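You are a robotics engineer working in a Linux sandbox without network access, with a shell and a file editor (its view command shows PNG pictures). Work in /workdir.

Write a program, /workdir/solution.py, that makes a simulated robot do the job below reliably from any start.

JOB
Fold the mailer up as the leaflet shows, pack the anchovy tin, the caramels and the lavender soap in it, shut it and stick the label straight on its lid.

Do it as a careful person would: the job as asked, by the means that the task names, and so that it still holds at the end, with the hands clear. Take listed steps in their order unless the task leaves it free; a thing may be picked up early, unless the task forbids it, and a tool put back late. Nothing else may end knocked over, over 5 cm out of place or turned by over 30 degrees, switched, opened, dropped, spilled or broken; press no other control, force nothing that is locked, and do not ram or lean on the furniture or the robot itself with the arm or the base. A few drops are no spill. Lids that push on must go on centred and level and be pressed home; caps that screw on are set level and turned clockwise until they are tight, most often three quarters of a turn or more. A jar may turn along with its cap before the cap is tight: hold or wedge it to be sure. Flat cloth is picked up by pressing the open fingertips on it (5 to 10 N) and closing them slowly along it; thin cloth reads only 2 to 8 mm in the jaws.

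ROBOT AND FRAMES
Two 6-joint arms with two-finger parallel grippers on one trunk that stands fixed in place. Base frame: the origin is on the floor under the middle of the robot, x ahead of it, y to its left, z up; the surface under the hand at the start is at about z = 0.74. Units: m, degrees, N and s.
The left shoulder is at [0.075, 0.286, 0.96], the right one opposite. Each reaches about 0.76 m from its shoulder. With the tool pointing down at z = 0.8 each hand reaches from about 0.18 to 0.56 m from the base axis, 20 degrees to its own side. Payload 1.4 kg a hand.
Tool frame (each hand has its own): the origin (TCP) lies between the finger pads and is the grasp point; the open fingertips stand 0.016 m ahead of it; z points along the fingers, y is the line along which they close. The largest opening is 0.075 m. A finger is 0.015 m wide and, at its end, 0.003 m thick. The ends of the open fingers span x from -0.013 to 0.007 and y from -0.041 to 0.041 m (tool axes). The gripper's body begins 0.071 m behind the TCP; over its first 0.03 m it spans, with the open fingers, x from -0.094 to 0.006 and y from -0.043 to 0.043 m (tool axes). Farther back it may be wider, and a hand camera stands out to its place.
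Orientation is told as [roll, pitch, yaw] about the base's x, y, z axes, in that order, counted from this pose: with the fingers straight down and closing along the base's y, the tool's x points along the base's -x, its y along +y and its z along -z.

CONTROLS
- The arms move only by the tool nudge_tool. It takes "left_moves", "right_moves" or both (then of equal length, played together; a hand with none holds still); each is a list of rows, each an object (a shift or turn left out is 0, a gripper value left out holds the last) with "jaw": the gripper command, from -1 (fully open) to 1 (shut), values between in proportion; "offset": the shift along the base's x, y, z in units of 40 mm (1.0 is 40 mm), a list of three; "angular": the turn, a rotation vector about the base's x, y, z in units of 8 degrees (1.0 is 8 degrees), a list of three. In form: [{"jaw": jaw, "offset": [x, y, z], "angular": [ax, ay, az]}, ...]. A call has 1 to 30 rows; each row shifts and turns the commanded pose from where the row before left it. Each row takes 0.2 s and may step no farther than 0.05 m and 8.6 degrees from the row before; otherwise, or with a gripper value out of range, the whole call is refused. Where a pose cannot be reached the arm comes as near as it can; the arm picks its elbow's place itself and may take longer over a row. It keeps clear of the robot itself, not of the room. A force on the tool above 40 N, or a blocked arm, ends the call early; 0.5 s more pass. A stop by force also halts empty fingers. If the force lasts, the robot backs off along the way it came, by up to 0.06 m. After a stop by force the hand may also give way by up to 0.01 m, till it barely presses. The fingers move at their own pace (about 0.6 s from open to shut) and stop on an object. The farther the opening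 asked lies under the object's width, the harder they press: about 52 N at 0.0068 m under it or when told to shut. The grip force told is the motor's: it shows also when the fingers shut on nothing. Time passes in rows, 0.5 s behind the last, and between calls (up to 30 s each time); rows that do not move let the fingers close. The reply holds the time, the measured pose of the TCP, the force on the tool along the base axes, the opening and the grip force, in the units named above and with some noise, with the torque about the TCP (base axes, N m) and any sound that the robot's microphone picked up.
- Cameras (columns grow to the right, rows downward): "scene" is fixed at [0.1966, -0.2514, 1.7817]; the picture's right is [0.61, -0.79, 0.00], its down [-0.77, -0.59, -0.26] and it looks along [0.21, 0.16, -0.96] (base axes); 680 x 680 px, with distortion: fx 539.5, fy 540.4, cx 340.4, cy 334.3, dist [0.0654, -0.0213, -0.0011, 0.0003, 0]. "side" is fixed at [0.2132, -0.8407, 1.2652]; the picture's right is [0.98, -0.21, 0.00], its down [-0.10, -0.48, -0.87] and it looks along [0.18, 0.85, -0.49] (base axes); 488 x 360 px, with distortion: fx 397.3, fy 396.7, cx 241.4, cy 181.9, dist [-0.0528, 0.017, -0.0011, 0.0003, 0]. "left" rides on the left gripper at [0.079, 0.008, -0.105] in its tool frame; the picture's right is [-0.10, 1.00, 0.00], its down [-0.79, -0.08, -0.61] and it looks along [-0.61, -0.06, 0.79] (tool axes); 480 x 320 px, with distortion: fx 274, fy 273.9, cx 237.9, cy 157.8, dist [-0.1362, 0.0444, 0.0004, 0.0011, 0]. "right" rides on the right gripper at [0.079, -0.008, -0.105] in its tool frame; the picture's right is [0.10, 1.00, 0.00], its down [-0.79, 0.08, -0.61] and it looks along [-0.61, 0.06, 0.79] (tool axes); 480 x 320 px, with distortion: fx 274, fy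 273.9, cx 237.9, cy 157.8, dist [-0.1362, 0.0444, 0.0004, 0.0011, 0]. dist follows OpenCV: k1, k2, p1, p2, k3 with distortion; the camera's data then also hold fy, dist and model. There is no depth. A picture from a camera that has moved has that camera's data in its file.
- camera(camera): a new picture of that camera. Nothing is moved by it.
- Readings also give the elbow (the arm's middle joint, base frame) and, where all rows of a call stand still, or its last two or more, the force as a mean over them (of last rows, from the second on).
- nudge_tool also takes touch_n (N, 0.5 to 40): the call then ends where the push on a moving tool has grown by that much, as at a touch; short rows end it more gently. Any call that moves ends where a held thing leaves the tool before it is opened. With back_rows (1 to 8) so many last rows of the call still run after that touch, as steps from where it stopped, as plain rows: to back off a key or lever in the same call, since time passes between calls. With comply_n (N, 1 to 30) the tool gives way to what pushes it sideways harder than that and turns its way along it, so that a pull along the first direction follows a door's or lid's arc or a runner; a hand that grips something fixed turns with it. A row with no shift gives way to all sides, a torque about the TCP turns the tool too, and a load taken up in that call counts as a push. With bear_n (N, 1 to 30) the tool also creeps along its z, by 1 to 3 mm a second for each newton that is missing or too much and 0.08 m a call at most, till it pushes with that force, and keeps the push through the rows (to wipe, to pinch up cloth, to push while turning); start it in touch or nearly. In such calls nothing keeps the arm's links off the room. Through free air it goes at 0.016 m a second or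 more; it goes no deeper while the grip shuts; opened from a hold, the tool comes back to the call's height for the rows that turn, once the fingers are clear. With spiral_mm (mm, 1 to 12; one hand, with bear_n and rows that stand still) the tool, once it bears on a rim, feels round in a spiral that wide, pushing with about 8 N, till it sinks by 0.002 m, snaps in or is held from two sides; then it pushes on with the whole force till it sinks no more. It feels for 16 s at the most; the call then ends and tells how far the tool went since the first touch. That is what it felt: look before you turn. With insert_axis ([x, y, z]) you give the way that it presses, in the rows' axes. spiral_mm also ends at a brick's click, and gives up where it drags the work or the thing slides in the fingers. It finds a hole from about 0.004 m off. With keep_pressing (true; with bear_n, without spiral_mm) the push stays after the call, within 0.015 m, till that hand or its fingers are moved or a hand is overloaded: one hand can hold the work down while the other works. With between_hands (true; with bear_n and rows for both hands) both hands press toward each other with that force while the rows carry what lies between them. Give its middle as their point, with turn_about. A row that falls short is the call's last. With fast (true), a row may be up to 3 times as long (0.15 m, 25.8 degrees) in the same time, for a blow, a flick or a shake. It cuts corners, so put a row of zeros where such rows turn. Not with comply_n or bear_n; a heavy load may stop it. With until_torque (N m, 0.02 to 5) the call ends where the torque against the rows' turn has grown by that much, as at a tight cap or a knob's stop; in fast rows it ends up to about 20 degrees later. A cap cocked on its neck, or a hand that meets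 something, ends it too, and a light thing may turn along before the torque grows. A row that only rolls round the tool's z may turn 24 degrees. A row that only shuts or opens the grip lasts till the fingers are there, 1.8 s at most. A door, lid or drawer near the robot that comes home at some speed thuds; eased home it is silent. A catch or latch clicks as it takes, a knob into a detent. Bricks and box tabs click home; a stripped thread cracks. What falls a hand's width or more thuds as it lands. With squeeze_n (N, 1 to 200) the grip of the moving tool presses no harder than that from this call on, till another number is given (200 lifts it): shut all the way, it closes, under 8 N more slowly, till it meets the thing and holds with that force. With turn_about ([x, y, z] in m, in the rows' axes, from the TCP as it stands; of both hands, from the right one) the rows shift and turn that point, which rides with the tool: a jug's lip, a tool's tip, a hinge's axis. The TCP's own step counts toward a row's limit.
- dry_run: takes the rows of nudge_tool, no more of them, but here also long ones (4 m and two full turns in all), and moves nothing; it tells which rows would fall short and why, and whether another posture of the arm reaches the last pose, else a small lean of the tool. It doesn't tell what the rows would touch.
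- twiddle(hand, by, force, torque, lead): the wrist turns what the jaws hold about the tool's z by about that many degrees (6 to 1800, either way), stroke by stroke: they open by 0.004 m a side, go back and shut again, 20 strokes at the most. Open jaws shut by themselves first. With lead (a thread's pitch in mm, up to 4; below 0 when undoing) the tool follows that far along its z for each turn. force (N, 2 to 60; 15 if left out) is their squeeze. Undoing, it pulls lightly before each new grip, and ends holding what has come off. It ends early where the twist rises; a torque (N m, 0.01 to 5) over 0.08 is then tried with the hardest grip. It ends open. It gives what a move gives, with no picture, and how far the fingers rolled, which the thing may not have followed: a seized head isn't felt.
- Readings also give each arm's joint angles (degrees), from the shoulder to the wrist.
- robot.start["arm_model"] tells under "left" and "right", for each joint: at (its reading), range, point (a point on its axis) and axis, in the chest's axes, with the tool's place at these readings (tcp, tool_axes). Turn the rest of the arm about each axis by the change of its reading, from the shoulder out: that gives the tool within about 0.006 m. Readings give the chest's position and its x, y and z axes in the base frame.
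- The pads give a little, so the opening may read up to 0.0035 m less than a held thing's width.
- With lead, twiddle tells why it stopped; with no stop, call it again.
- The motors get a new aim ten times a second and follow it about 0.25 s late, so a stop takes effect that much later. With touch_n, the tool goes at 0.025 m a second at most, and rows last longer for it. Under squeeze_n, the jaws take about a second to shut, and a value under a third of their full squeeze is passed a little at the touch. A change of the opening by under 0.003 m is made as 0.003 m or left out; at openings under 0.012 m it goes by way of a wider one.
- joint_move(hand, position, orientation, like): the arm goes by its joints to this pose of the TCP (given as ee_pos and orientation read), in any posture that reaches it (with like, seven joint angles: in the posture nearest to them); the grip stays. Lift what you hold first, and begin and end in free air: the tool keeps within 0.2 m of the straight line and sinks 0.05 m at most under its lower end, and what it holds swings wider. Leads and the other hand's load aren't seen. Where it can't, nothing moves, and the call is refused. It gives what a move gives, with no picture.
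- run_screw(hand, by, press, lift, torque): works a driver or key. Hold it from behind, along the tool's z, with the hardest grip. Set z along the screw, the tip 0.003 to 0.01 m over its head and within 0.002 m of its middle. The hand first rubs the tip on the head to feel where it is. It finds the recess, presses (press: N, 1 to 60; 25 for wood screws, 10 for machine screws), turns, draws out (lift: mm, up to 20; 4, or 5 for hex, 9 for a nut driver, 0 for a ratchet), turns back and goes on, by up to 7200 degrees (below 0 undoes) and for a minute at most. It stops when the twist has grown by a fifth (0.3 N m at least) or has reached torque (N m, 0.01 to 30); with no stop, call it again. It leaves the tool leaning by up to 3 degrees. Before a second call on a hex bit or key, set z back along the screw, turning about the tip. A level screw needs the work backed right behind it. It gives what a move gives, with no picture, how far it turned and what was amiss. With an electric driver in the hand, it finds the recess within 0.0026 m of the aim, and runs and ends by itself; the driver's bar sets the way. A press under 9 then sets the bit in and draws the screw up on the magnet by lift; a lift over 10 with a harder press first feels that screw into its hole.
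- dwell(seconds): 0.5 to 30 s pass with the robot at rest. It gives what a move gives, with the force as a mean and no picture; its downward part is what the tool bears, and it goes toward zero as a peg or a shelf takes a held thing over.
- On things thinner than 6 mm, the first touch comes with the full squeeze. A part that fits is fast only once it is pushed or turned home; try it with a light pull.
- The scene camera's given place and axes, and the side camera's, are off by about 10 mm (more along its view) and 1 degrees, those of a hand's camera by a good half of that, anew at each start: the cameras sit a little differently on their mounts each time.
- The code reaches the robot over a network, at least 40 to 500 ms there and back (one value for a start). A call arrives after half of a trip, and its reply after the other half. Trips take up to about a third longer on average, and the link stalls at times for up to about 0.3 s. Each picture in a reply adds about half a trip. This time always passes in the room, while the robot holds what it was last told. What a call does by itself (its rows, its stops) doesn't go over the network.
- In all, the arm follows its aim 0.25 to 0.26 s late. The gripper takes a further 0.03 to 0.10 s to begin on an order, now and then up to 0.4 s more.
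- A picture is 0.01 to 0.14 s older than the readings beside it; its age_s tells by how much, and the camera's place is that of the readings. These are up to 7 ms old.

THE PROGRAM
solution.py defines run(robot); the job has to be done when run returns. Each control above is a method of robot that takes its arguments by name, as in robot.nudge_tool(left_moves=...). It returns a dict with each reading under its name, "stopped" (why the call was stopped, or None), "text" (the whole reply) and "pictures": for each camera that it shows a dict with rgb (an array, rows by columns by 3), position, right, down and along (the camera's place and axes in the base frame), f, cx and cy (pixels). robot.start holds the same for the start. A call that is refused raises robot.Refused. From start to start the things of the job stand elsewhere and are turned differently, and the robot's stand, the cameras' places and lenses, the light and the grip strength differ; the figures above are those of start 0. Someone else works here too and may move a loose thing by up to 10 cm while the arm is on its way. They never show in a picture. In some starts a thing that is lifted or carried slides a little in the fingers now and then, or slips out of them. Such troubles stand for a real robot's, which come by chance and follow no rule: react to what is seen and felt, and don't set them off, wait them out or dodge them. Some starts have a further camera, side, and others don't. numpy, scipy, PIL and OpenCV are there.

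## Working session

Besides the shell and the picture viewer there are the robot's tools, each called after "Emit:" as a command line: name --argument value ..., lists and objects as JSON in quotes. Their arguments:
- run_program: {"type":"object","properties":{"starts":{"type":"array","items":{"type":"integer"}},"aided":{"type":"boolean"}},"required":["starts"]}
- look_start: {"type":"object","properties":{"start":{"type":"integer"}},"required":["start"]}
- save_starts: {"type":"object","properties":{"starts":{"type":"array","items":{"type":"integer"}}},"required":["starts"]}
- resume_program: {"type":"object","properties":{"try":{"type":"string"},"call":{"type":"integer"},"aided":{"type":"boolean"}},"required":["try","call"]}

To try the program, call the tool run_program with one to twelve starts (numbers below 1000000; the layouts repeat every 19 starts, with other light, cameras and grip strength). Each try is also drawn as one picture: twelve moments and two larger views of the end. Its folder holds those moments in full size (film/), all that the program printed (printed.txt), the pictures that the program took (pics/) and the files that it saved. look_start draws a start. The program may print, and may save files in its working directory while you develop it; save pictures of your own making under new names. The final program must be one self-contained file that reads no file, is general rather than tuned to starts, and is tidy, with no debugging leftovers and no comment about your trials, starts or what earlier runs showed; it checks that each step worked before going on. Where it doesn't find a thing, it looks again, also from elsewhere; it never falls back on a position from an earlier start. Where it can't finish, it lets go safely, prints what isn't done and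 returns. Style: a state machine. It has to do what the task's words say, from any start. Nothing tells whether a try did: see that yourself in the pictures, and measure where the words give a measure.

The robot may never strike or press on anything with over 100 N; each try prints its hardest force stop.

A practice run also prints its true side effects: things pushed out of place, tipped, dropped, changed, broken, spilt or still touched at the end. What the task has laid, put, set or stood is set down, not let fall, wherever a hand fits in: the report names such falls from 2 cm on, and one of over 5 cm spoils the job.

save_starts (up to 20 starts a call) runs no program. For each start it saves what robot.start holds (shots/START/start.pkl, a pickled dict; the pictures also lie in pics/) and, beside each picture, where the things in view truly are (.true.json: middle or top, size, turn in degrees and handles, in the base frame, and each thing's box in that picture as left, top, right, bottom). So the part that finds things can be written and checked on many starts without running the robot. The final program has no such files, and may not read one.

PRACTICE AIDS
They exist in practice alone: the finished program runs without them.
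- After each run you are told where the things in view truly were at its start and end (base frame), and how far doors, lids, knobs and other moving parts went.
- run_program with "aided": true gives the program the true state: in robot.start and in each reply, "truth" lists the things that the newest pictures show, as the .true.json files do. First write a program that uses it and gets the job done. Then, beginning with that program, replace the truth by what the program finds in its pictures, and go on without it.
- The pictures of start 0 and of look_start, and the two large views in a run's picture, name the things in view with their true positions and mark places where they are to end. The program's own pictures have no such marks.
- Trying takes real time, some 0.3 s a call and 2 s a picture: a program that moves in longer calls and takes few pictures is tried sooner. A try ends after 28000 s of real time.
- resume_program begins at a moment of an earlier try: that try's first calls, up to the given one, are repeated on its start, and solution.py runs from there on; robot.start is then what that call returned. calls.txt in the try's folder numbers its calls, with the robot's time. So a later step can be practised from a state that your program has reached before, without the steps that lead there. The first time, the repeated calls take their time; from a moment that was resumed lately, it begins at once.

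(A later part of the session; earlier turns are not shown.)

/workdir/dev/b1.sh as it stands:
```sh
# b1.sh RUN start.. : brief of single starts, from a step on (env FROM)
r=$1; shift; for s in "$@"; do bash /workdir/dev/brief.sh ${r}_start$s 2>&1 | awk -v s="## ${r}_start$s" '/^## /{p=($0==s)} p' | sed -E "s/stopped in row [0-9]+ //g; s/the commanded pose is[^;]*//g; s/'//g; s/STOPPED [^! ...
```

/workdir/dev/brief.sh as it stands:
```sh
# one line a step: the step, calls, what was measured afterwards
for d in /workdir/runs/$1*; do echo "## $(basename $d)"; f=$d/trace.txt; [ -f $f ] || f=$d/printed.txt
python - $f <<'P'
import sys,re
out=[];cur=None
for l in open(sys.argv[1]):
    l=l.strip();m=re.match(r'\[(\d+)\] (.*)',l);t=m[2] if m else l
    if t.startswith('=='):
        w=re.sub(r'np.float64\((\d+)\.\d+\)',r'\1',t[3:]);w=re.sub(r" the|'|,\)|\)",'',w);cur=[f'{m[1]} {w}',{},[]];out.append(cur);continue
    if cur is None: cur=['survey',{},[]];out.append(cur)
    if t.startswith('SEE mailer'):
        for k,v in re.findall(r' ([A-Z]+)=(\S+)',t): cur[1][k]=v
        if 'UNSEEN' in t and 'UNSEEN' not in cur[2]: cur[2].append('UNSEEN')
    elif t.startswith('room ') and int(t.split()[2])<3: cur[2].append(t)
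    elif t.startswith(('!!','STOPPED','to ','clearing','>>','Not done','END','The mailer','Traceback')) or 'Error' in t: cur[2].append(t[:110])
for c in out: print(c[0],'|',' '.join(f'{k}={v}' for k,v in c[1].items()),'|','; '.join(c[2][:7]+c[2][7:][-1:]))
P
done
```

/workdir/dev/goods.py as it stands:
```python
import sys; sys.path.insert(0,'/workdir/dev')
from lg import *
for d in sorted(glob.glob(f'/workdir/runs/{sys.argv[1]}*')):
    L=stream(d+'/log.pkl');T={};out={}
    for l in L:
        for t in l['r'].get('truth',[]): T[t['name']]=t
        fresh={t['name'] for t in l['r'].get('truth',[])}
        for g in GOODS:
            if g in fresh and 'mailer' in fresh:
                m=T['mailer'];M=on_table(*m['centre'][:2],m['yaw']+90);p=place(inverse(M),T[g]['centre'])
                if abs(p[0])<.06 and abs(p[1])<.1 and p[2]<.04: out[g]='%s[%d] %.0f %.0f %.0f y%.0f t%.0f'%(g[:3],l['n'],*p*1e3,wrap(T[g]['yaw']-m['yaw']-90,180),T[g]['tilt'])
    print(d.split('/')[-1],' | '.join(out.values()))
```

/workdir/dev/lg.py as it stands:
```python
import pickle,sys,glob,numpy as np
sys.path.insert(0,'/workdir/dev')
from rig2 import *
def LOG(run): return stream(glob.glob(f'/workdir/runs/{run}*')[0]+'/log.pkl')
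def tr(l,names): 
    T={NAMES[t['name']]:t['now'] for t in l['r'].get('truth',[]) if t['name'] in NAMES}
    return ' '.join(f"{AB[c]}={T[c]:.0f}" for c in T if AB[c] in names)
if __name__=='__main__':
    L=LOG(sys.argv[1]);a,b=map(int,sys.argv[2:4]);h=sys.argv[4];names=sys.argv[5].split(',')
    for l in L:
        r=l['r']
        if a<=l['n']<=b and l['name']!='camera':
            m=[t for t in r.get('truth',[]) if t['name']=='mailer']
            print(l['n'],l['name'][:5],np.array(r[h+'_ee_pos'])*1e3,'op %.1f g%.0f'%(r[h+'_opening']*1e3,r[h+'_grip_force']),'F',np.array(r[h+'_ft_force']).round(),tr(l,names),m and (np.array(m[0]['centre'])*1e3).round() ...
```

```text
truly, at the start (base frame, m): mailer middle [0.464, 0.114, 0.741], turned -84.0 degrees; anchovy tin middle [0.453, 0.552, 0.749], turned -162.0 degrees; mailer inside top [0.468, 0.114, 0.743], turned -84.0 degrees; caramels middle [0.615, 0.441, 0.749], turned 95.0 degrees; lavender soap middle [0.48, -0.251, 0.749], turned 53.0 degrees; label middle [0.619, -0.147, 0.815], turned -84.0 degrees; mailer left front ear middle [0.363, 0.225, 0.741], turned to -0.0 degrees (shut 90.0, open 0.0); mailer left outer wall middle [0.451, 0.243, 0.741], turned to -0.0 degrees (shut 90.0, open 0.0); mailer left wall top middle [0.447, 0.278, 0.741], turned to 0.0 degrees (shut 90.0, open 0.0); mailer left inner wall middle [0.444, 0.312, 0.741], turned to 0.0 degrees (shut 90.0, open 0.0); mailer front wall middle [0.374, 0.105, 0.741], turned to 0.0 degrees (shut 90.0, open 0.0); mailer left back ear middle [0.54, 0.243, 0.741], turned to 0.0 degrees (shut 90.0, open 0.0); mailer right front ear middle [0.387, -0.016, 0.741], turned to -0.0 degrees (shut 90.0, open 0.0); mailer back wall middle [0.554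, 0.123, 0.741], turned to -0.0 degrees (shut 90.0, open 0.0); mailer right outer wall middle [0.477, -0.016, 0.741], turned to -0.0 degrees (shut 90.0, open 0.0); mailer left lid wing middle [0.632, 0.241, 0.741], turned to 0.0 degrees (shut 90.0, open 0.0)
truly, at the end (base frame, m): label middle [0.387, -0.042, 0.804], turned -90.0 degrees; mailer right wall top middle [0.387, -0.113, 0.804], turned to 93.1 degrees (shut 90.0, open 0.0); mailer left wall top middle [0.389, 0.077, 0.804], turned to 93.3 degrees (shut 90.0, open 0.0); mailer right outer wall middle [0.387, -0.117, 0.773], turned to 89.6 degrees (shut 90.0, open 0.0); mailer left outer wall middle [0.389, 0.08, 0.773], turned to 89.6 degrees (shut 90.0, open 0.0); mailer right lid wing middle [0.388, -0.105, 0.779], turned to 89.3 degrees (shut 90.0, open 0.0); mailer right inner wall middle [0.387, -0.11, 0.773], turned to 86.3 degrees (shut 90.0, open 0.0); mailer left inner wall middle [0.389, 0.073, 0.773], turned to 86.0 degrees (shut 90.0, open 0.0); mailer left lid wing middle [0.39, 0.068, 0.779], turned to 91.0 degrees (shut 90.0, open 0.0); mailer lid middle [0.389, -0.018, 0.802], turned to 91.3 degrees (shut 90.0, open 0.0); mailer front wall middle [0.329, -0.018, 0.773], turned to 89.4 degrees (shut 90.0, open 0.0); mailer tuck flap middle [0.332, -0.018, 0.772], turned to 88.3 degrees (shut 90.0, open 0.0); mailer back wall middle [0.447, -0.019, 0.773], turned to 91.0 degrees (shut 90.0, open 0.0); label feeder middle [0.656, -0.144, 0.777], turned -84.0 degrees
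truly, parts that move: mailer left front ear turns from 90 (shut) to 0 (open) degrees: -0 at the start, -51.3 to 140.2 on the way, 89.5 at the end; mailer left outer wall turns from 90 (shut) to 0 (open) degrees: -0 at the start, -0 to 90.4 on the way, 89.6 at the end; mailer left wall top turns from 90 (shut) to 0 (open) degrees: 0 at the start, -0.2 to 98.2 on the way, 93.3 at the end; mailer left inner wall turns from 90 (shut) to 0 (open) degrees: 0 at the start, 0 to 108.1 on the way, 86 at the end; mailer front wall turns from 90 (shut) to 0 (open) degrees: 0 at the start, -0.1 to 152.9 on the way, 89.4 at the end; mailer left back ear turns from 90 (shut) to 0 (open) degrees: 0 at the start, -26.7 to 144.6 on the way, 90.1 at the end; mailer right front ear turns from 90 (shut) to 0 (open) degrees: -0 at the start, -51.3 to 139.8 on the way, 89.5 at the end; mailer back wall turns from 90 (shut) to 0 (open) degrees: -0 at the start, -0 to 99.8 on the way, 91 at the end

start 33: the program ran to its end; ended at 1815 s after 1161 calls; force stops 0; side effects: none; picture: runs/099_start33/film.png
truly, at the start (base frame, m): mailer middle [0.396, 0.078, 0.741], turned -107.0 degrees; anchovy tin middle [0.443, 0.373, 0.749], turned -145.0 degrees; mailer inside top [0.4, 0.077, 0.743], turned -107.0 degrees; caramels middle [0.598, 0.279, 0.749], turned 106.0 degrees; lavender soap middle [0.349, -0.236, 0.749], turned -80.0 degrees; label middle [0.589, -0.28, 0.815], turned -95.0 degrees; mailer right inner wall middle [0.337, -0.112, 0.741], turned to 0.0 degrees (shut 90.0, open 0.0); mailer right wall top middle [0.347, -0.079, 0.741], turned to 0.0 degrees (shut 90.0, open 0.0); mailer right outer wall middle [0.358, -0.046, 0.741], turned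 to -0.0 degrees (shut 90.0, open 0.0); mailer right front ear middle [0.275, -0.011, 0.741], turned to -0.0 degrees (shut 90.0, open 0.0); mailer right back ear middle [0.445, -0.064, 0.741], turned to 0.0 degrees (shut 90.0, open 0.0); mailer front wall middle [0.31, 0.105, 0.741], turned to 0.0 degrees (shut 90.0, open 0.0); mailer right lid wing middle [0.536, -0.08, 0.741], turned to 0.0 degrees (shut 90.0, open 0.0); mailer back wall middle [0.483, 0.052, 0.741], turned to -0.0 degrees (shut 90.0, open 0.0); mailer lid middle [0.568, 0.025, 0.741], turned to -0.0 degrees (shut 90.0, open 0.0); mailer left front ear middle [0.347, 0.221, 0.741], turned to -0.0 degrees (shut 90.0, open 0.0)
truly, at the end (base frame, m): mailer middle [0.361, -0.015, 0.741], turned -101.0 degrees; label middle [0.359, -0.038, 0.804], turned -100.0 degrees; mailer right wall top middle [0.343, -0.109, 0.804], turned to 92.9 degrees (shut 90.0, open 0.0); mailer left wall top middle [0.378, 0.078, 0.804], turned to 93.2 degrees (shut 90.0, open 0.0); mailer right outer wall middle [0.343, -0.112, 0.773], turned to 89.6 degrees (shut 90.0, open 0.0); mailer right inner wall middle [0.344, -0.105, 0.773], turned to 86.4 degrees (shut 90.0, open 0.0); mailer right lid wing middle [0.345, -0.1, 0.779], turned to 91.5 degrees (shut 90.0, open 0.0); mailer left outer wall middle [0.379, 0.082, 0.773], turned to 89.6 degrees (shut 90.0, open 0.0); mailer left inner wall middle [0.377, 0.075, 0.773], turned to 86.1 degrees (shut 90.0, open 0.0); mailer left lid wing middle [0.377, 0.069, 0.779], turned to 94.0 degrees (shut 90.0, open 0.0); mailer lid middle [0.361, -0.015, 0.802], turned to 91.3 degrees (shut 90.0, open 0.0); mailer front wall middle [0.302, -0.004, 0.773], turned to 89.4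 degrees (shut 90.0, open 0.0); mailer tuck flap middle [0.305, -0.005, 0.772], turned to 88.3 degrees (shut 90.0, open 0.0); mailer back wall middle [0.418, -0.026, 0.773], turned to 91.0 degrees (shut 90.0, open 0.0); label feeder middle [0.626, -0.283, 0.777], turned -95.0 degrees
truly, parts that move: mailer right inner wall turns from 90 (shut) to 0 (open) degrees: 0 at the start, 0 to 109.4 on the way, 86.4 at the end; mailer right wall top turns from 90 (shut) to 0 (open) degrees: 0 at the start, 0 to 95.9 on the way, 92.9 at the end; mailer right outer wall turns from 90 (shut) to 0 (open) degrees: -0 at the start, -0 to 90.4 on the way, 89.6 at the end; mailer right front ear turns from 90 (shut) to 0 (open) degrees: -0 at the start, -27.9 to 140.8 on the way, 89.5 at the end; mailer right back ear turns from 90 (shut) to 0 (open) degrees: 0 at the start, -30.1 to 136.8 on the way, 89.5 at the end; mailer front wall turns from 90 (shut) to 0 (open) degrees: 0 at the start, 0 to 147 on the way, 89.4 at the end; mailer right lid wing turns from 90 (shut) to 0 (open) degrees: 0 at the start, 0 to 153.9 on the way, 91.5 at the end; mailer back wall turns from 90 (shut) to 0 (open) degrees: -0 at the start, -0 to 99.8 on the way, 91 at the end

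start 34: the program ran to its end; ended at 1983 s after 1201 calls; force stops 0; side effects: none; picture: runs/099_start34/film.png
truly, at the start (base frame, m): mailer middle [0.464, 0.012, 0.741], turned 174.0 degrees; anchovy tin middle [0.525, 0.335, 0.749], turned -155.0 degrees; mailer inside top [0.464, 0.008, 0.743], turned 174.0 degrees; caramels middle [0.364, 0.21, 0.749], turned 62.0 degrees; lavender soap middle [0.447, -0.347, 0.749], turned -161.0 degrees; label middle [0.588, -0.379, 0.815], turned -88.0 degrees; mailer right front ear middle [0.354, 0.114, 0.741], turned to -0.0 degrees (shut 90.0, open 0.0); mailer right wall top middle [0.301, 0.03, 0.741], turned to -0.0 degrees (shut 90.0, open 0.0); mailer right inner wall middle [0.267, 0.034, 0.741], turned to -0.0 degrees (shut 90.0, open 0.0); mailer right outer wall middle [0.335, 0.026, 0.741], turned to -0.0 degrees (shut 90.0, open 0.0); mailer front wall middle [0.475, 0.101, 0.741], turned to 0.0 degrees (shut 90.0, open 0.0); mailer right back ear middle [0.334, -0.063, 0.741], turned to 0.0 degrees (shut 90.0, open 0.0); mailer right lid wing middle [0.334, -0.155, 0.741], turned to 0.0 degrees (shut 90.0, open 0.0); mailer back wall middle [0.454, -0.079, 0.741], turned to -0.0 degrees (shut 90.0, open 0.0); mailer lid middle [0.444, -0.167, 0.741], turned to -0.0 degrees (shut 90.0, open 0.0); mailer tuck flap middle [0.435, -0.251, 0.741], turned to -0.0 degrees (shut 90.0, open 0.0)
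truly, at the end (base frame, m): mailer middle [0.382, 0.014, 0.741], turned -96.0 degrees; label middle [0.379, -0.008, 0.804], turned -96.0 degrees; mailer right wall top middle [0.372, -0.081, 0.804], turned to 92.9 degrees (shut 90.0, open 0.0); mailer left wall top middle [0.392, 0.108, 0.804], turned to 93.6 degrees (shut 90.0, open 0.0); mailer right outer wall middle [0.372, -0.084, 0.773], turned to 89.6 degrees (shut 90.0, open 0.0); mailer right inner wall middle [0.373, -0.077, 0.773], turned to 86.4 degrees (shut 90.0, open 0.0); mailer right lid wing middle [0.374, -0.072, 0.779], turned to 93.5 degrees (shut 90.0, open 0.0); mailer left outer wall middle [0.393, 0.111, 0.773], turned to 89.6 degrees (shut 90.0, open 0.0); mailer left inner wall middle [0.392, 0.104, 0.773], turned to 85.7 degrees (shut 90.0, open 0.0); mailer left lid wing middle [0.392, 0.099, 0.779], turned to 93.4 degrees (shut 90.0, open 0.0); mailer lid middle [0.383, 0.013, 0.802], turned to 91.2 degrees (shut 90.0, open 0.0); mailer front wall middle [0.323, 0.02, 0.773], turned to 89.3 degrees (shut 90.0, open 0.0); mailer tuck flap middle [0.326, 0.02, 0.772], turned to 88.4 degrees (shut 90.0, open 0.0); mailer back wall middle [0.44, 0.007, 0.773], turned to 91.1 degrees (shut 90.0, open 0.0); label feeder middle [0.625, -0.377, 0.777], turned -88.0 degrees
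truly, parts that move: mailer right front ear turns from 90 (shut) to 0 (open) degrees: -0 at the start, -31.9 to 139.9 on the way, 89.5 at the end; mailer right wall top turns from 90 (shut) to 0 (open) degrees: -0 at the start, -0.1 to 94.6 on the way, 92.9 at the end; mailer right inner wall turns from 90 (shut) to 0 (open) degrees: -0 at the start, -0 to 112.8 on the way, 86.4 at the end; mailer right outer wall turns from 90 (shut) to 0 (open) degrees: -0 at the start, -0 to 90.5 on the way, 89.6 at the end; mailer front wall turns from 90 (shut) to 0 (open) degrees: 0 at the start, -0.1 to 147.9 on the way, 89.3 at the end; mailer right back ear turns from 90 (shut) to 0 (open) degrees: 0 at the start, -27.9 to 139.5 on the way, 89.5 at the end; mailer right lid wing turns from 90 (shut) to 0 (open) degrees: 0 at the start, 0 to 157.1 on the way, 93.5 at the end; mailer back wall turns from 90 (shut) to 0 (open) degrees: -0 at the start, -0 to 101.4 on the way, 91.1 at the end

start 36: the program ran to its end; ended at 1920 s after 1172 calls; force stops 1, the hardest at 40 N; side effects: none; picture: runs/099_start36/film.png
truly, at the start (base frame, m): mailer middle [0.382, -0.047, 0.741], turned -53.0 degrees; anchovy tin middle [0.43, 0.351, 0.749], turned 74.0 degrees; mailer inside top [0.386, -0.044, 0.743], turned -53.0 degrees; caramels middle [0.312, 0.268, 0.749], turned -127.0 degrees; lavender soap middle [0.624, -0.251, 0.749], turned -39.0 degrees; label middle [0.489, -0.431, 0.815], turned -110.0 degrees; mailer left wall top middle [0.284, 0.086, 0.741], turned to 0.0 degrees (shut 90.0, open 0.0); mailer right front ear middle [0.383, -0.197, 0.741], turned to -0.0 degrees (shut 90.0, open 0.0); mailer left outer wall middle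 [0.305, 0.058, 0.741], turned to -0.0 degrees (shut 90.0, open 0.0); mailer left inner wall middle [0.264, 0.113, 0.741], turned to 0.0 degrees (shut 90.0, open 0.0); mailer left back ear middle [0.382, 0.104, 0.741], turned to 0.0 degrees (shut 90.0, open 0.0); mailer right outer wall middle [0.46, -0.151, 0.741], turned to -0.0 degrees (shut 90.0, open 0.0); mailer left front ear middle [0.239, -0.003, 0.741], turned to -0.0 degrees (shut 90.0, open 0.0); mailer right wall top middle [0.481, -0.179, 0.741], turned to 0.0 degrees (shut 90.0, open 0.0); mailer front wall middle [0.31, -0.101, 0.741], turned to 0.0 degrees (shut 90.0, open 0.0); mailer right inner wall middle [0.501, -0.207, 0.741], turned to 0.0 degrees (shut 90.0, open 0.0)
truly, at the end (base frame, m): label middle [0.402, -0.026, 0.804], turned -91.0 degrees; mailer right wall top middle [0.398, -0.102, 0.804], turned to 93.2 degrees (shut 90.0, open 0.0); mailer left wall top middle [0.403, 0.088, 0.804], turned to 92.6 degrees (shut 90.0, open 0.0); mailer right outer wall middle [0.398, -0.105, 0.773], turned to 89.6 degrees (shut 90.0, open 0.0); mailer right inner wall middle [0.398, -0.098, 0.773], turned to 86.1 degrees (shut 90.0, open 0.0); mailer left outer wall middle [0.403, 0.092, 0.773], turned to 89.6 degrees (shut 90.0, open 0.0); mailer right lid wing middle [0.399, -0.092, 0.779], turned to 93.4 degrees (shut 90.0, open 0.0); mailer left inner wall middle [0.403, 0.085, 0.773], turned to 86.7 degrees (shut 90.0, open 0.0); mailer left lid wing middle [0.403, 0.08, 0.779], turned to 89.9 degrees (shut 90.0, open 0.0); mailer lid middle [0.401, -0.007, 0.802], turned to 91.3 degrees (shut 90.0, open 0.0); mailer front wall middle [0.341, -0.005, 0.773], turned to 89.3 degrees (shut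 90.0, open 0.0); mailer tuck flap middle [0.344, -0.006, 0.772], turned to 88.3 degrees (shut 90.0, open 0.0); label feeder middle [0.523, -0.444, 0.777], turned -110.0 degrees; mailer back wall middle [0.459, -0.008, 0.773], turned to 91.0 degrees (shut 90.0, open 0.0)
truly, parts that move: mailer left wall top turns from 90 (shut) to 0 (open) degrees: 0 at the start, -0.2 to 98.1 on the way, 92.6 at the end; mailer right front ear turns from 90 (shut) to 0 (open) degrees: -0 at the start, -39.9 to 140.4 on the way, 89.5 at the end; mailer left outer wall turns from 90 (shut) to 0 (open) degrees: -0 at the start, -0 to 90.4 on the way, 89.6 at the end; mailer left inner wall turns from 90 (shut) to 0 (open) degrees: 0 at the start, 0 to 110 on the way, 86.7 at the end; mailer left back ear turns from 90 (shut) to 0 (open) degrees: 0 at the start, -28.4 to 139.9 on the way, 90 at the end; mailer right outer wall turns from 90 (shut) to 0 (open) degrees: -0 at the start, -0 to 90.4 on the way, 89.6 at the end; mailer left front ear turns from 90 (shut) to 0 (open) degrees: -0 at the start, -39.9 to 141.4 on the way, 89.5 at the end; mailer right wall top turns from 90 (shut) to 0 (open) degrees: 0 at the start, -0.2 to 98.8 on the way, 93.2 at the end

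start 19: the program ran to its end; ended at 2745 s after 1583 calls; force stops 0; side effects: none; picture: runs/099_start19/film.png
truly, at the start (base frame, m): mailer middle [0.416, -0.055, 0.741], turned -89.0 degrees; anchovy tin middle [0.647, 0.217, 0.749], turned 6.0 degrees; mailer inside top [0.42, -0.055, 0.743], turned -89.0 degrees; caramels middle [0.363, 0.35, 0.749], turned -70.0 degrees; lavender soap middle [0.34, -0.371, 0.749], turned -23.0 degrees; label middle [0.469, -0.357, 0.815], turned -68.0 degrees; mailer right front ear middle [0.329, -0.178, 0.741], turned to -0.0 degrees (shut 90.0, open 0.0); mailer front wall middle [0.326, -0.057, 0.741], turned to 0.0 degrees (shut 90.0, open 0.0); mailer right outer wall middle [0.418, -0.185, 0.741], turned to -0.0 degrees (shut 90.0, open 0.0); mailer right wall top middle [0.419, -0.22, 0.741], turned to 0.0 degrees (shut 90.0, open 0.0); mailer right inner wall middle [0.42, -0.254, 0.741], turned to 0.0 degrees (shut 90.0, open 0.0); mailer right back ear middle [0.507, -0.174, 0.741], turned to 0.0 degrees (shut 90.0, open 0.0); mailer left front ear middle [0.324, 0.064, 0.741], turned to -0.0 degrees (shut 90.0, open 0.0); label feeder middle [0.503, -0.344, 0.777], turned -68.0 degrees; mailer back wall middle [0.507, -0.053, 0.741], turned to -0.0 degrees (shut 90.0, open 0.0); mailer left outer wall middle [0.413, 0.075, 0.741], turned to -0.0 degrees (shut 90.0, open 0.0)
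truly, at the end (base frame, m): label middle [0.276, -0.094, 0.74], turned -90.0 degrees; mailer left wall top middle [0.361, 0.081, 0.804], turned to 94.0 degrees (shut 90.0, open 0.0); mailer left outer wall middle [0.36, 0.084, 0.773], turned to 89.6 degrees (shut 90.0, open 0.0); mailer left lid wing middle [0.364, 0.074, 0.779], turned to 89.0 degrees (shut 90.0, open 0.0); mailer left inner wall middle [0.362, 0.077, 0.773], turned to 85.3 degrees (shut 90.0, open 0.0); mailer right wall top middle [0.421, -0.1, 0.804], turned to 93.2 degrees (shut 90.0, open 0.0); mailer right outer wall middle [0.422, -0.103, 0.773], turned to 89.6 degrees (shut 90.0, open 0.0); mailer right lid wing middle [0.419, -0.092, 0.779], turned to 89.3 degrees (shut 90.0, open 0.0); mailer right inner wall middle [0.419, -0.096, 0.773], turned to 86.1 degrees (shut 90.0, open 0.0); label feeder middle [0.503, -0.344, 0.777], turned -68.0 degrees; mailer front wall middle [0.334, -0.028, 0.773], turned to 89.3 degrees (shut 90.0, open 0.0); mailer tuck flap middle [0.337, -0.027, 0.772], turned to 88.4 degrees (shut 90.0, open 0.0); mailer lid middle [0.391, -0.01, 0.802], turned to 91.2 degrees (shut 90.0, open 0.0); mailer back wall middle [0.446, 0.009, 0.773], turned to 91.1 degrees (shut 90.0, open 0.0)
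truly, parts that move: mailer right front ear turns from 90 (shut) to 0 (open) degrees: -0 at the start, -28.6 to 141.6 on the way, 89.5 at the end; mailer front wall turns from 90 (shut) to 0 (open) degrees: 0 at the start, 0 to 147.2 on the way, 89.3 at the end; mailer right outer wall turns from 90 (shut) to 0 (open) degrees: -0 at the start, -0 to 90.4 on the way, 89.6 at the end; mailer right wall top turns from 90 (shut) to 0 (open) degrees: 0 at the start, -2.2 to 97.9 on the way, 93.2 at the end; mailer right inner wall turns from 90 (shut) to 0 (open) degrees: 0 at the start, 0 to 109.4 on the way, 86.1 at the end; mailer right back ear turns from 90 (shut) to 0 (open) degrees: 0 at the start, -29.5 to 137.6 on the way, 89.5 at the end; mailer left front ear turns from 90 (shut) to 0 (open) degrees: -0 at the start, -28.6 to 143.8 on the way, 89.5 at the end; mailer back wall turns from 90 (shut) to 0 (open) degrees: -0 at the start, -0 to 100.2 on the way, 91.1 at the end

start 21: the program ran to its end; ended at 2044 s after 1291 calls; force stops 0; side effects: none; picture: runs/099_start21/film.png
truly, at the start (base frame, m): mailer middle [0.342, 0.137, 0.741], turned -54.0 degrees; anchovy tin middle [0.639, 0.304, 0.749], turned -92.0 degrees; mailer inside top [0.345, 0.139, 0.743], turned -54.0 degrees; caramels middle [0.457, 0.469, 0.749], turned -97.0 degrees; lavender soap middle [0.386, -0.253, 0.749], turned -18.0 degrees; label middle [0.551, -0.223, 0.815], turned -113.0 degrees; mailer left outer wall middle [0.266, 0.242, 0.741], turned to -0.0 degrees (shut 90.0, open 0.0); mailer left back ear middle [0.343, 0.287, 0.741], turned to 0.0 degrees (shut 90.0, open 0.0); mailer left wall top middle [0.245, 0.271, 0.741], turned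 to 0.0 degrees (shut 90.0, open 0.0); mailer right front ear middle [0.341, -0.014, 0.741], turned to -0.0 degrees (shut 90.0, open 0.0); mailer left inner wall middle [0.225, 0.298, 0.741], turned to 0.0 degrees (shut 90.0, open 0.0); mailer front wall middle [0.269, 0.084, 0.741], turned to 0.0 degrees (shut 90.0, open 0.0); mailer left front ear middle [0.199, 0.183, 0.741], turned to -0.0 degrees (shut 90.0, open 0.0); mailer back wall middle [0.415, 0.19, 0.741], turned to -0.0 degrees (shut 90.0, open 0.0); mailer left lid wing middle [0.423, 0.332, 0.741], turned to 0.0 degrees (shut 90.0, open 0.0); mailer right outer wall middle [0.418, 0.031, 0.741], turned to -0.0 degrees (shut 90.0, open 0.0)
truly, at the end (base frame, m): label middle [0.402, -0.041, 0.804], turned -96.0 degrees; mailer right wall top middle [0.393, -0.116, 0.804], turned to 92.6 degrees (shut 90.0, open 0.0); mailer left wall top middle [0.416, 0.073, 0.804], turned to 92.6 degrees (shut 90.0, open 0.0); mailer right outer wall middle [0.393, -0.119, 0.773], turned to 89.6 degrees (shut 90.0, open 0.0); mailer right inner wall middle [0.393, -0.112, 0.773], turned to 86.8 degrees (shut 90.0, open 0.0); mailer right lid wing middle [0.395, -0.108, 0.779], turned to 90.8 degrees (shut 90.0, open 0.0); mailer left outer wall middle [0.416, 0.076, 0.773], turned to 89.6 degrees (shut 90.0, open 0.0); mailer left inner wall middle [0.415, 0.069, 0.773], turned to 86.8 degrees (shut 90.0, open 0.0); mailer left lid wing middle [0.415, 0.064, 0.779], turned to 92.1 degrees (shut 90.0, open 0.0); mailer lid middle [0.405, -0.022, 0.802], turned to 91.2 degrees (shut 90.0, open 0.0); mailer front wall middle [0.345, -0.015, 0.773], turned to 89.2 degrees (shut 90.0, open 0.0); mailer tuck flap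 middle [0.348, -0.015, 0.772], turned to 88.4 degrees (shut 90.0, open 0.0); label feeder middle [0.585, -0.237, 0.777], turned -113.0 degrees; mailer back wall middle [0.462, -0.029, 0.773], turned to 91.1 degrees (shut 90.0, open 0.0)
truly, parts that move: mailer left outer wall turns from 90 (shut) to 0 (open) degrees: -0 at the start, -0 to 90.4 on the way, 89.6 at the end; mailer left back ear turns from 90 (shut) to 0 (open) degrees: 0 at the start, -27.5 to 140.3 on the way, 90 at the end; mailer left wall top turns from 90 (shut) to 0 (open) degrees: 0 at the start, -0.3 to 98.1 on the way, 92.6 at the end; mailer right front ear turns from 90 (shut) to 0 (open) degrees: -0 at the start, -28.5 to 138.8 on the way, 89.5 at the end; mailer left inner wall turns from 90 (shut) to 0 (open) degrees: 0 at the start, 0 to 113.6 on the way, 86.8 at the end; mailer front wall turns from 90 (shut) to 0 (open) degrees: 0 at the start, 0 to 147.2 on the way, 89.2 at the end; mailer left front ear turns from 90 (shut) to 0 (open) degrees: -0 at the start, -28.5 to 144.3 on the way, 89.5 at the end; mailer back wall turns from 90 (shut) to 0 (open) degrees: -0 at the start, -0 to 101.9 on the way, 91.1 at the end

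start 24: the program ran to its end; ended at 1888 s after 1281 calls; force stops 0; side effects: none; picture: runs/099_start24/film.png
truly, at the start (base frame, m): mailer middle [0.387, -0.059, 0.741], turned -102.0 degrees; anchovy tin middle [0.393, 0.273, 0.749], turned -74.0 degrees; mailer inside top [0.391, -0.06, 0.743], turned -102.0 degrees; caramels middle [0.613, 0.199, 0.749], turned 107.0 degrees; lavender soap middle [0.326, -0.37, 0.749], turned 77.0 degrees; label middle [0.448, -0.416, 0.815], turned -95.0 degrees; mailer right front ear middle [0.274, -0.159, 0.741], turned to -0.0 degrees (shut 90.0, open 0.0); mailer right outer wall middle [0.359, -0.186, 0.741], turned to -0.0 degrees (shut 90.0, open 0.0); mailer right wall top middle [0.352, -0.22, 0.741], turned to 0.0 degrees (shut 90.0, open 0.0); mailer right inner wall middle [0.345, -0.254, 0.741], turned to 0.0 degrees (shut 90.0, open 0.0); mailer front wall middle [0.299, -0.04, 0.741], turned to 0.0 degrees (shut 90.0, open 0.0); mailer left front ear middle [0.326, 0.078, 0.741], turned to -0.0 degrees (shut 90.0, open 0.0); mailer right back ear middle [0.448, -0.197, 0.741], turned to 0.0 degrees (shut 90.0, open 0.0); mailer left outer wall middle [0.415, 0.068, 0.741], turned to -0.0 degrees (shut 90.0, open 0.0); mailer left wall top middle [0.422, 0.102, 0.741], turned to 0.0 degrees (shut 90.0, open 0.0); mailer back wall middle [0.476, -0.079, 0.741], turned to -0.0 degrees (shut 90.0, open 0.0)
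truly, at the end (base frame, m): mailer middle [0.389, -0.001, 0.741], turned -92.0 degrees; anchovy tin middle [0.393, 0.288, 0.749], turned -75.0 degrees; mailer inside top [0.393, -0.001, 0.743], turned -92.0 degrees; caramels middle [0.613, 0.181, 0.749], turned 103.0 degrees; lavender soap middle [0.326, -0.37, 0.749], turned 77.0 degrees; label middle [0.448, -0.416, 0.815], turned -95.0 degrees; mailer right lid wing middle [0.443, -0.113, 0.863], turned to 0.2 degrees (shut 90.0, open 0.0); mailer right wall top middle [0.385, -0.096, 0.804], turned to 93.5 degrees (shut 90.0, open 0.0); mailer right outer wall middle [0.385, -0.099, 0.773], turned to 89.6 degrees (shut 90.0, open 0.0); mailer right inner wall middle [0.386, -0.092, 0.773], turned to 85.8 degrees (shut 90.0, open 0.0); label feeder middle [0.484, -0.419, 0.777], turned -95.0 degrees; mailer tuck flap middle [0.448, -0.003, 0.947], turned to -0.0 degrees (shut 90.0, open 0.0); mailer lid middle [0.447, -0.003, 0.862], turned to -1.1 degrees (shut 90.0, open 0.0); mailer front wall middle [0.33, 0.001, 0.773], turned to 90.7 degrees (shut 90.0, open 0.0); mailer back wall middle [0.447, -0.003, 0.773], turned to 90.7 degrees (shut 90.0, open 0.0); mailer left wall top middle [0.392, 0.094, 0.805], turned to 85.1 degrees (shut 90.0, open 0.0)
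truly, parts that move: mailer right front ear turns from 90 (shut) to 0 (open) degrees: -0 at the start, -46.4 to 140.9 on the way, 89.5 at the end; mailer right outer wall turns from 90 (shut) to 0 (open) degrees: -0 at the start, -0 to 90.4 on the way, 89.6 at the end; mailer right wall top turns from 90 (shut) to 0 (open) degrees: 0 at the start, 0 to 97.8 on the way, 93.5 at the end; mailer right inner wall turns from 90 (shut) to 0 (open) degrees: 0 at the start, 0 to 109.6 on the way, 85.8 at the end; mailer front wall turns from 90 (shut) to 0 (open) degrees: 0 at the start, -0.1 to 151.6 on the way, 90.7 at the end; mailer left front ear turns from 90 (shut) to 0 (open) degrees: -0 at the start, -46.4 to 140.7 on the way, 89.5 at the end; mailer right back ear turns from 90 (shut) to 0 (open) degrees: 0 at the start, -28 to 140.2 on the way, 90.1 at the end; mailer left outer wall turns from 90 (shut) to 0 (open) degrees: -0 at the start, -0.4 to 91.2 on the way, 89.6 at the end

start 27: the program ran to its end; ended at 2321 s after 1281 calls; force stops 0; side effects: none; picture: runs/099_start27/film.png
truly, at the start (base frame, m): mailer middle [0.411, 0.067, 0.741], turned -118.0 degrees; anchovy tin middle [0.375, 0.447, 0.749], turned -127.0 degrees; mailer inside top [0.414, 0.065, 0.743], turned -118.0 degrees; caramels middle [0.614, 0.415, 0.749], turned 38.0 degrees; lavender soap middle [0.337, -0.286, 0.749], turned 137.0 degrees; label middle [0.565, -0.229, 0.815], turned -103.0 degrees; mailer left front ear middle [0.389, 0.215, 0.741], turned to -0.0 degrees (shut 90.0, open 0.0); mailer right inner wall middle [0.318, -0.109, 0.741], turned to 0.0 degrees (shut 90.0, open 0.0); mailer front wall middle [0.331, 0.109, 0.741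], turned to 0.0 degrees (shut 90.0, open 0.0); mailer right wall top middle [0.334, -0.079, 0.741], turned to 0.0 degrees (shut 90.0, open 0.0); mailer right outer wall middle [0.35, -0.048, 0.741], turned to -0.0 degrees (shut 90.0, open 0.0); mailer left outer wall middle [0.472, 0.182, 0.741], turned to -0.0 degrees (shut 90.0, open 0.0); mailer left wall top middle [0.488, 0.212, 0.741], turned to 0.0 degrees (shut 90.0, open 0.0); mailer right front ear middle [0.275, 0.001, 0.741], turned to -0.0 degrees (shut 90.0, open 0.0); mailer right back ear middle [0.433, -0.082, 0.741], turned to 0.0 degrees (shut 90.0, open 0.0); mailer left inner wall middle [0.504, 0.243, 0.741], turned to 0.0 degrees (shut 90.0, open 0.0)
truly, at the end (base frame, m): mailer middle [0.38, 0.018, 0.741], turned -99.0 degrees; label middle [0.379, -0.008, 0.804], turned -97.0 degrees; mailer right wall top middle [0.365, -0.076, 0.804], turned to 92.4 degrees (shut 90.0, open 0.0); mailer left wall top middle [0.394, 0.112, 0.804], turned to 92.9 degrees (shut 90.0, open 0.0); mailer right outer wall middle [0.365, -0.08, 0.773], turned to 89.6 degrees (shut 90.0, open 0.0); mailer right lid wing middle [0.367, -0.068, 0.779], turned to 90.1 degrees (shut 90.0, open 0.0); mailer right inner wall middle [0.366, -0.073, 0.773], turned to 86.9 degrees (shut 90.0, open 0.0); mailer left outer wall middle [0.395, 0.115, 0.773], turned to 89.6 degrees (shut 90.0, open 0.0); mailer left inner wall middle [0.394, 0.108, 0.773], turned to 86.5 degrees (shut 90.0, open 0.0); mailer left lid wing middle [0.394, 0.103, 0.779], turned to 91.5 degrees (shut 90.0, open 0.0); mailer lid middle [0.38, 0.018, 0.802], turned to 91.2 degrees (shut 90.0, open 0.0); mailer front wall middle [0.321, 0.027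, 0.773], turned to 89.3 degrees (shut 90.0, open 0.0); mailer tuck flap middle [0.324, 0.026, 0.772], turned to 88.3 degrees (shut 90.0, open 0.0); mailer back wall middle [0.438, 0.009, 0.773], turned to 91.1 degrees (shut 90.0, open 0.0); label feeder middle [0.601, -0.237, 0.777], turned -103.0 degrees
truly, parts that move: mailer left front ear turns from 90 (shut) to 0 (open) degrees: -0 at the start, -37.6 to 142.3 on the way, 89.5 at the end; mailer right inner wall turns from 90 (shut) to 0 (open) degrees: 0 at the start, 0 to 110.1 on the way, 86.9 at the end; mailer front wall turns from 90 (shut) to 0 (open) degrees: 0 at the start, 0 to 149.3 on the way, 89.3 at the end; mailer right wall top turns from 90 (shut) to 0 (open) degrees: 0 at the start, -0.6 to 97.5 on the way, 92.4 at the end; mailer right outer wall turns from 90 (shut) to 0 (open) degrees: -0 at the start, -0 to 90.4 on the way, 89.6 at the end; mailer left outer wall turns from 90 (shut) to 0 (open) degrees: -0 at the start, -0 to 91 on the way, 89.6 at the end; mailer left wall top turns from 90 (shut) to 0 (open) degrees: 0 at the start, -0.6 to 94.5 on the way, 92.9 at the end; mailer right front ear turns from 90 (shut) to 0 (open) degrees: -0 at the start, -37.6 to 139.6 on the way, 89.5 at the end

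start 30: the program ran to its end; ended at 1651 s after 1154 calls; force stops 0; side effects: none; picture: runs/099_start30/film.png
truly, at the start (base frame, m): mailer middle [0.373, 0.103, 0.741], turned -38.0 degrees; anchovy tin middle [0.471, 0.585, 0.749], turned -140.0 degrees; mailer inside top [0.376, 0.106, 0.743], turned -38.0 degrees; caramels middle [0.285, 0.364, 0.749], turned 105.0 degrees; lavender soap middle [0.427, -0.344, 0.749], turned -38.0 degrees; label middle [0.627, -0.211, 0.815], turned -119.0 degrees; mailer left back ear middle [0.332, 0.248, 0.741], turned to 0.0 degrees (shut 90.0, open 0.0); mailer left outer wall middle [0.27, 0.183, 0.741], turned to -0.0 degrees (shut 90.0, open 0.0); mailer left wall top middle [0.243, 0.204, 0.741], turned to 0.0 degrees (shut 90.0, open 0.0); mailer left inner wall middle [0.216, 0.225, 0.741], turned to 0.0 degrees (shut 90.0, open 0.0); mailer left lid wing middle [0.396, 0.313, 0.741], turned to 0.0 degrees (shut 90.0, open 0.0); mailer back wall middle [0.429, 0.175, 0.741], turned to -0.0 degrees (shut 90.0, open 0.0); mailer left front ear middle [0.223, 0.107, 0.741], turned to -0.0 degrees (shut 90.0, open 0.0); mailer lid middle [0.483, 0.245, 0.741], turned to -0.0 degrees (shut 90.0, open 0.0); mailer front wall middle [0.318, 0.032, 0.741], turned to 0.0 degrees (shut 90.0, open 0.0); mailer tuck flap middle [0.535, 0.313, 0.741], turned to -0.0 degrees (shut 90.0, open 0.0)
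truly, at the end (base frame, m): label middle [0.351, -0.008, 0.804], turned -114.0 degrees; mailer right wall top middle [0.322, -0.075, 0.804], turned to 92.7 degrees (shut 90.0, open 0.0); mailer left wall top middle [0.399, 0.099, 0.804], turned to 93.2 degrees (shut 90.0, open 0.0); mailer right outer wall middle [0.32, -0.078, 0.773], turned to 89.6 degrees (shut 90.0, open 0.0); mailer right inner wall middle [0.323, -0.071, 0.773], turned to 86.6 degrees (shut 90.0, open 0.0); mailer right lid wing middle [0.326, -0.067, 0.779], turned to 92.4 degrees (shut 90.0, open 0.0); mailer left outer wall middle [0.4, 0.102, 0.773], turned to 89.6 degrees (shut 90.0, open 0.0); mailer left lid wing middle [0.396, 0.091, 0.779], turned to 90.6 degrees (shut 90.0, open 0.0); mailer left inner wall middle [0.398, 0.096, 0.773], turned to 86.1 degrees (shut 90.0, open 0.0); mailer front wall middle [0.306, 0.036, 0.773], turned to 89.3 degrees (shut 90.0, open 0.0); mailer tuck flap middle [0.309, 0.035, 0.772], turned to 88.4 degrees (shut 90.0, open 0.0); mailer lid middle [0.361, 0.012, 0.802], turned to 91.2 degrees (shut 90.0, open 0.0); mailer back wall middle [0.414, -0.012, 0.773], turned to 91.1 degrees (shut 90.0, open 0.0); label feeder middle [0.659, -0.229, 0.777], turned -119.0 degrees
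truly, parts that move: mailer left back ear turns from 90 (shut) to 0 (open) degrees: 0 at the start, -29 to 135.6 on the way, 89.5 at the end; mailer left outer wall turns from 90 (shut) to 0 (open) degrees: -0 at the start, -0 to 90.4 on the way, 89.6 at the end; mailer left wall top turns from 90 (shut) to 0 (open) degrees: 0 at the start, -0.2 to 98.3 on the way, 93.2 at the end; mailer left inner wall turns from 90 (shut) to 0 (open) degrees: 0 at the start, 0 to 107.3 on the way, 86.1 at the end; mailer left lid wing turns from 90 (shut) to 0 (open) degrees: 0 at the start, -8.3 to 152.5 on the way, 90.6 at the end; mailer back wall turns from 90 (shut) to 0 (open) degrees: -0 at the start, -0 to 101.6 on the way, 91.1 at the end; mailer left front ear turns from 90 (shut) to 0 (open) degrees: -0 at the start, -27.9 to 145.4 on the way, 89.5 at the end; mailer lid turns from 90 (shut) to 0 (open) degrees: -0 at the start, -13.9 to 91.3 on the way, 91.2 at the end
```

```bash
cd /workdir; W=500 bash dev/b1.sh 099 23; FROM="raise right side" W=500 bash dev/b1.sh 099 24;  FROM="crease tuck" W=500 bash dev/b1.sh 099 19; cd dev; python goods.py 099 2>&1 | cut -c1-200
```

```text
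## 099_start23
survey |  | UNSEEN; to [345. 210.] 36 in 22; clearing anchovy tin; clearing caramels
260 crease front and back walls (right |  | !! (right hand): the arm was blocked (hand on something outside); 
319 crease front and back walls (right | B=32(32) F=0 | !! (right hand): the arm was blocked (hand on something outside); 
388 crease front and back walls (right | F=0(0) | 
446 crease front and back walls (right | F=0(0) | !! (right hand): the arm was blocked (hand on something outside); 
498 crease front and back walls (right | F=0(0) | !! (right hand): the arm was blocked (hand on something outside); ; END arranging 550 1310s 19:59 BW=33 | 366 208 742 y37 t0
## 099_start24
934 raise right side (right | RBE=85(83) RT=14(4) RI=15(24) LI=4(0) RFE=83(83) RO=39(38) | 
984 roll right side in (right, 8 | LI=2(0) RI=90(86) F=91(90) B=90(88) L=-3 LBE=85(81) LW=-2(-1) RT=90(94) RFE=90(90) RBE=90(90) RO=90(90) | >> heard: click, click
1052 raise left side (left | RI=90(86) LBE=85(86) RW=-2 LT=14(1) LI=13(25) LO=35(35) | 
1106 raise left side (left | RI=90(86) LT=9(-1) LI=9(19) LO=45(45) | 
1140 roll left side in (left, 8 | LI=88(28) RI=90(86) LT=8(54) LO=46(50) | !! the left strip has caught on something [drive, advance, working, roll_side, expect]; UNSEEN
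1173 roll left side in (left, 8 | LO=52(52) LT=21(23) LI=69(67) RI=90(86) L=-0 LFE=84(88) RW=1(0) | !! the left strip has caught on something [drive, advance, working, roll_side, expect]
1206 roll left side in (left, 8 | RI=90(86) LFE=90(90) LBE=90(90) LO=90(90) LT=90(85) LI=90(94) | >> heard: click, click
1253 pack anchovy tin (anchovy tin | LT=90(85) LI=90(94) RI=90(86) | room l -1; !! the anchovy tin has moved [pack, pick, fetch, drag, near_good]
1272 pack anchovy tin (anchovy tin |  | room l -1; !! the anchovy tin has moved [pack, pick, fetch, drag, near_good]; END recovering 1281 2249s 20:15 BW=91 FW=91 LBE=90? LFE=90? LIW=94? LOW=90? LWT=85 RBE=90? RFE=90? RIW=86 ROW=
## 099_start19
1168 crease tuck flap (105 | LW=86(83) LI=90(86) L=3 T=55(55) RW=91(89) | 
1202 shut lid (110 | LI=90(86) L=91(91) T=88(88) LW=92(89) | 
1232 stick label on (35, -45 | LI=90(86) | room r 2; >> right hand short: row 9 (row 9: the arm would meet the other arm; ; >> right hand short: row 1 (row 1: the arm would meet the other arm; ; >> right hand short: row 1 (row 1: the arm would meet the other arm; ; >> right hand short: row 1 (row 1: the arm would meet the other arm; ; !! the label isnt on the lid [drive, advance, working, stick_label, expect]; UNSEEN
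1303 stick label on (35, -45 | LI=90(85) LT=90(95) | !! the label isnt on the lid [drive, advance, working, stick_label, expect]; UNSEEN; to [380. -40.] 12 in 4
1386 stick label on (35, -45 | LI=90(85) | !! the label isnt on the lid [drive, advance, working, stick_label, expect]
1446 stick label on (35, -45 | LI=90(85) LT=90(94) | !! the label isnt on the lid [drive, advance, working, stick_label, expect]; to [385. -10.] 12 in 4
1530 stick label on (35, -45 | LT=90(94) LI=90(85) | !! the label isnt on the lid [drive, advance, working, stick_label, expect]; END recovering 1583 3416s 20:34 BW=91 FW=89 LBE=90? LFE=90? LIW=85 LLW=89 LOW=90 LWT=94 L=91 RBE=90? RFE=90? R
099_start19 anc[1532] -5 55 12 y-2 t0 | car[1230] -4 -0 12 y-2 t0 | lav[1230] 3 -51 12 y1 t0
099_start20 anc[1656] -4 50 12 y0 t0 | car[1656] -4 -2 12 y-2 t0 | lav[1656] -1 -54 12 y1 t0
099_start21 anc[1222] 5 52 12 y0 t0 | car[1222] 1 0 12 y-5 t0 | lav[1222] 1 -53 12 y0 t0
099_start23 
099_start24 
099_start25 anc[1066] 2 51 12 y-2 t0 | car[1066] 0 -1 12 y0 t0 | lav[1066] 4 -52 12 y1 t0
099_start27 anc[1215] 2 52 12 y0 t0 | car[1215] 2 -4 12 y-1 t0 | lav[1215] 1 -56 12 y0 t0
099_start30 anc[1085] 0 52 12 y-1 t0 | car[1085] 4 -2 12 y-1 t0 | lav[1085] 4 -54 12 y0 t0
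099_start32 anc[1176] -1 51 12 y-2 t0 | car[1176] -3 -3 12 y-1 t0 | lav[1176] 2 -55 12 y0 t0
099_start33 anc[1094] 0 51 12 y-1 t0 | car[1094] -1 -4 12 y-1 t0 | lav[1094] 6 -56 12 y-1 t0
099_start34 anc[1133] 0 54 12 y-1 t0 | car[1133] 0 -3 12 y-1 t0 | lav[1133] 1 -55 12 y-1 t0
099_start36 anc[1105] -2 51 12 y0 t0 | car[1105] -1 -2 12 y-1 t0 | lav[1105] 4 -54 12 y2 t0
```

```bash
cd /workdir; for d in runs/099*; do echo "## $d"; grep -h '!!\|Traceback\|Error' $d/trace.txt | sed -E "s/stopped in row [0-9]+ //; s/\(the readings.*measured one//; s/'//g" | cut -c1-170 | uniq -c | head -12; grep -h "== " $d/trace.txt | sed -E 's/.*== //; s/ \(.*//' | uniq -c | awk '$1>1' | tr '\n' ';'; echo; done; cd dev; python rl4.py 099 | grep " R " | cut -c1-200
```

```text
## runs/099_start19
      3   !! the left strip has caught on something [drive, advance, working, roll_side, expect]
      1   !! (left hand): the held thing left the tool; the commanded pose is now the measured one [rise, go, follow, send, play]
      5   !! the label isnt on the lid [drive, advance, working, stick_label, expect]
      4 roll the left side in;      2 pack the caramels;      5 stick the label on;
## runs/099_start20
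      1   !! (left hand): the force on the tool passed its limit at 44 N  [follow, send, play, send, play]
      2   !! (left hand): the force on the tool passed its limit at 40 N  [press, press, follow, send, play]
      3 crease the front and back walls;      2 stand the front wall up;      4 raise the right side;
## runs/099_start21
      2   !! the left strip has caught on something [drive, advance, working, roll_side, expect]
      3 roll the left side in;
## runs/099_start23
      4   !! (right hand): the arm was blocked (hand on something outside); the commanded pose is now the measured one [swing, follow, follow, send, play]
      5 crease the front and back walls;
## runs/099_start24
      5   !! not found: anchovy tin [advance, surveying, survey, seek, expect]
      2   !! the left strip has caught on something [drive, advance, working, roll_side, expect]
      2   !! the anchovy tin has moved [pack, pick, fetch, drag, near_good]
      2 raise the left side;      3 roll the left side in;      2 pack the anchovy tin;
## runs/099_start25
      1   !! (left hand): the held thing left the tool; the commanded pose is now the measured one [rise, go, follow, send, play]
      2 pack the anchovy tin;
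## runs/099_start27
      2   !! the left strip has caught on something [drive, advance, working, roll_side, expect]
      3 roll the left side in;
## runs/099_start30
      1   !! the left strip has caught on something [drive, advance, working, roll_side, expect]
      2 roll the left side in;
## runs/099_start32

## runs/099_start33
      1   !! the anchovy tin has moved [arrange, clear, clear_away, drag, near_good]

## runs/099_start34
      1   !! the caramels has moved [arrange, clear, clear_away, drag, near_good]

## runs/099_start36
      1   !! (left hand): the force on the tool passed its limit at 40 N  [swing, follow, follow, send, play]
      2 crease the front and back walls;      2 fold the left back ear in;
099_19 R | B86.6 F87.1 1/17 | B86.0 F86.6 31/33 | B86.0 F86.0 94/31 | B86.0 F86.0 98/36 | B86.0 F86.0 98/59
099_20 R | B83.1 F87.1 10/16 | B81.9 F86.0 27/32 | B82.5 F86.0 66/38 | B83.1 F86.1 78/69 | B83.6 F86.1 86/74
099_21 R | B87.7 F86.6 1/26 | B86.6 F85.4 22/50 | B86.0 F85.4 70/51 | B86.0 F85.6 88/56 | B86.0 F85.8 97/60
099_24 R | B86.0 F88.9 4/24 | B84.9 F88.3 28/47 | B84.9 F88.3 84/44 | B85.4 F88.3 95/48 | B86.0 F88.3 98/58
099_25 R | B84.9 F90.0 6/22 | B83.7 F89.4 30/41 | B83.7 F89.4 79/42 | B84.2 F89.4 90/49 | B84.9 F89.4 94/63
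099_27 R | B86.6 F87.7 1/27 | B85.4 F87.1 19/52 | B85.4 F87.1 74/53 | B85.4 F87.1 83/62 | B85.4 F87.1 97/62
099_30 R | B86.6 F85.4 4/25 | B85.4 F84.9 20/48 | B85.4 F84.9 75/47 | B85.4 F84.9 93/49 | B85.4 F85.4 95/62
099_32 R | B86.0 F90.6 1/27 | B84.9 F90.0 27/50 | B84.9 F90.0 75/50 | B85.4 F90.0 94/50 | B85.4 F90.0 97/61
099_33 R | B86.0 F86.6 1/27 | B85.4 F85.4 20/53 | B85.4 F85.4 65/54 | B85.4 F85.4 85/59 | B85.4 F85.4 95/62
099_34 R | B86.0 F86.6 4/28 | B84.9 F86.0 29/54 | B84.9 F86.0 74/56 | B84.9 F86.0 82/65 | B84.9 F86.0 94/66
099_36 R | B86.0 F88.3 1/17 | B84.9 F87.7 37/32 | B84.9 F87.7 94/30 | B86.0 F87.7 98/41 | B86.0 F87.7 99/58
```

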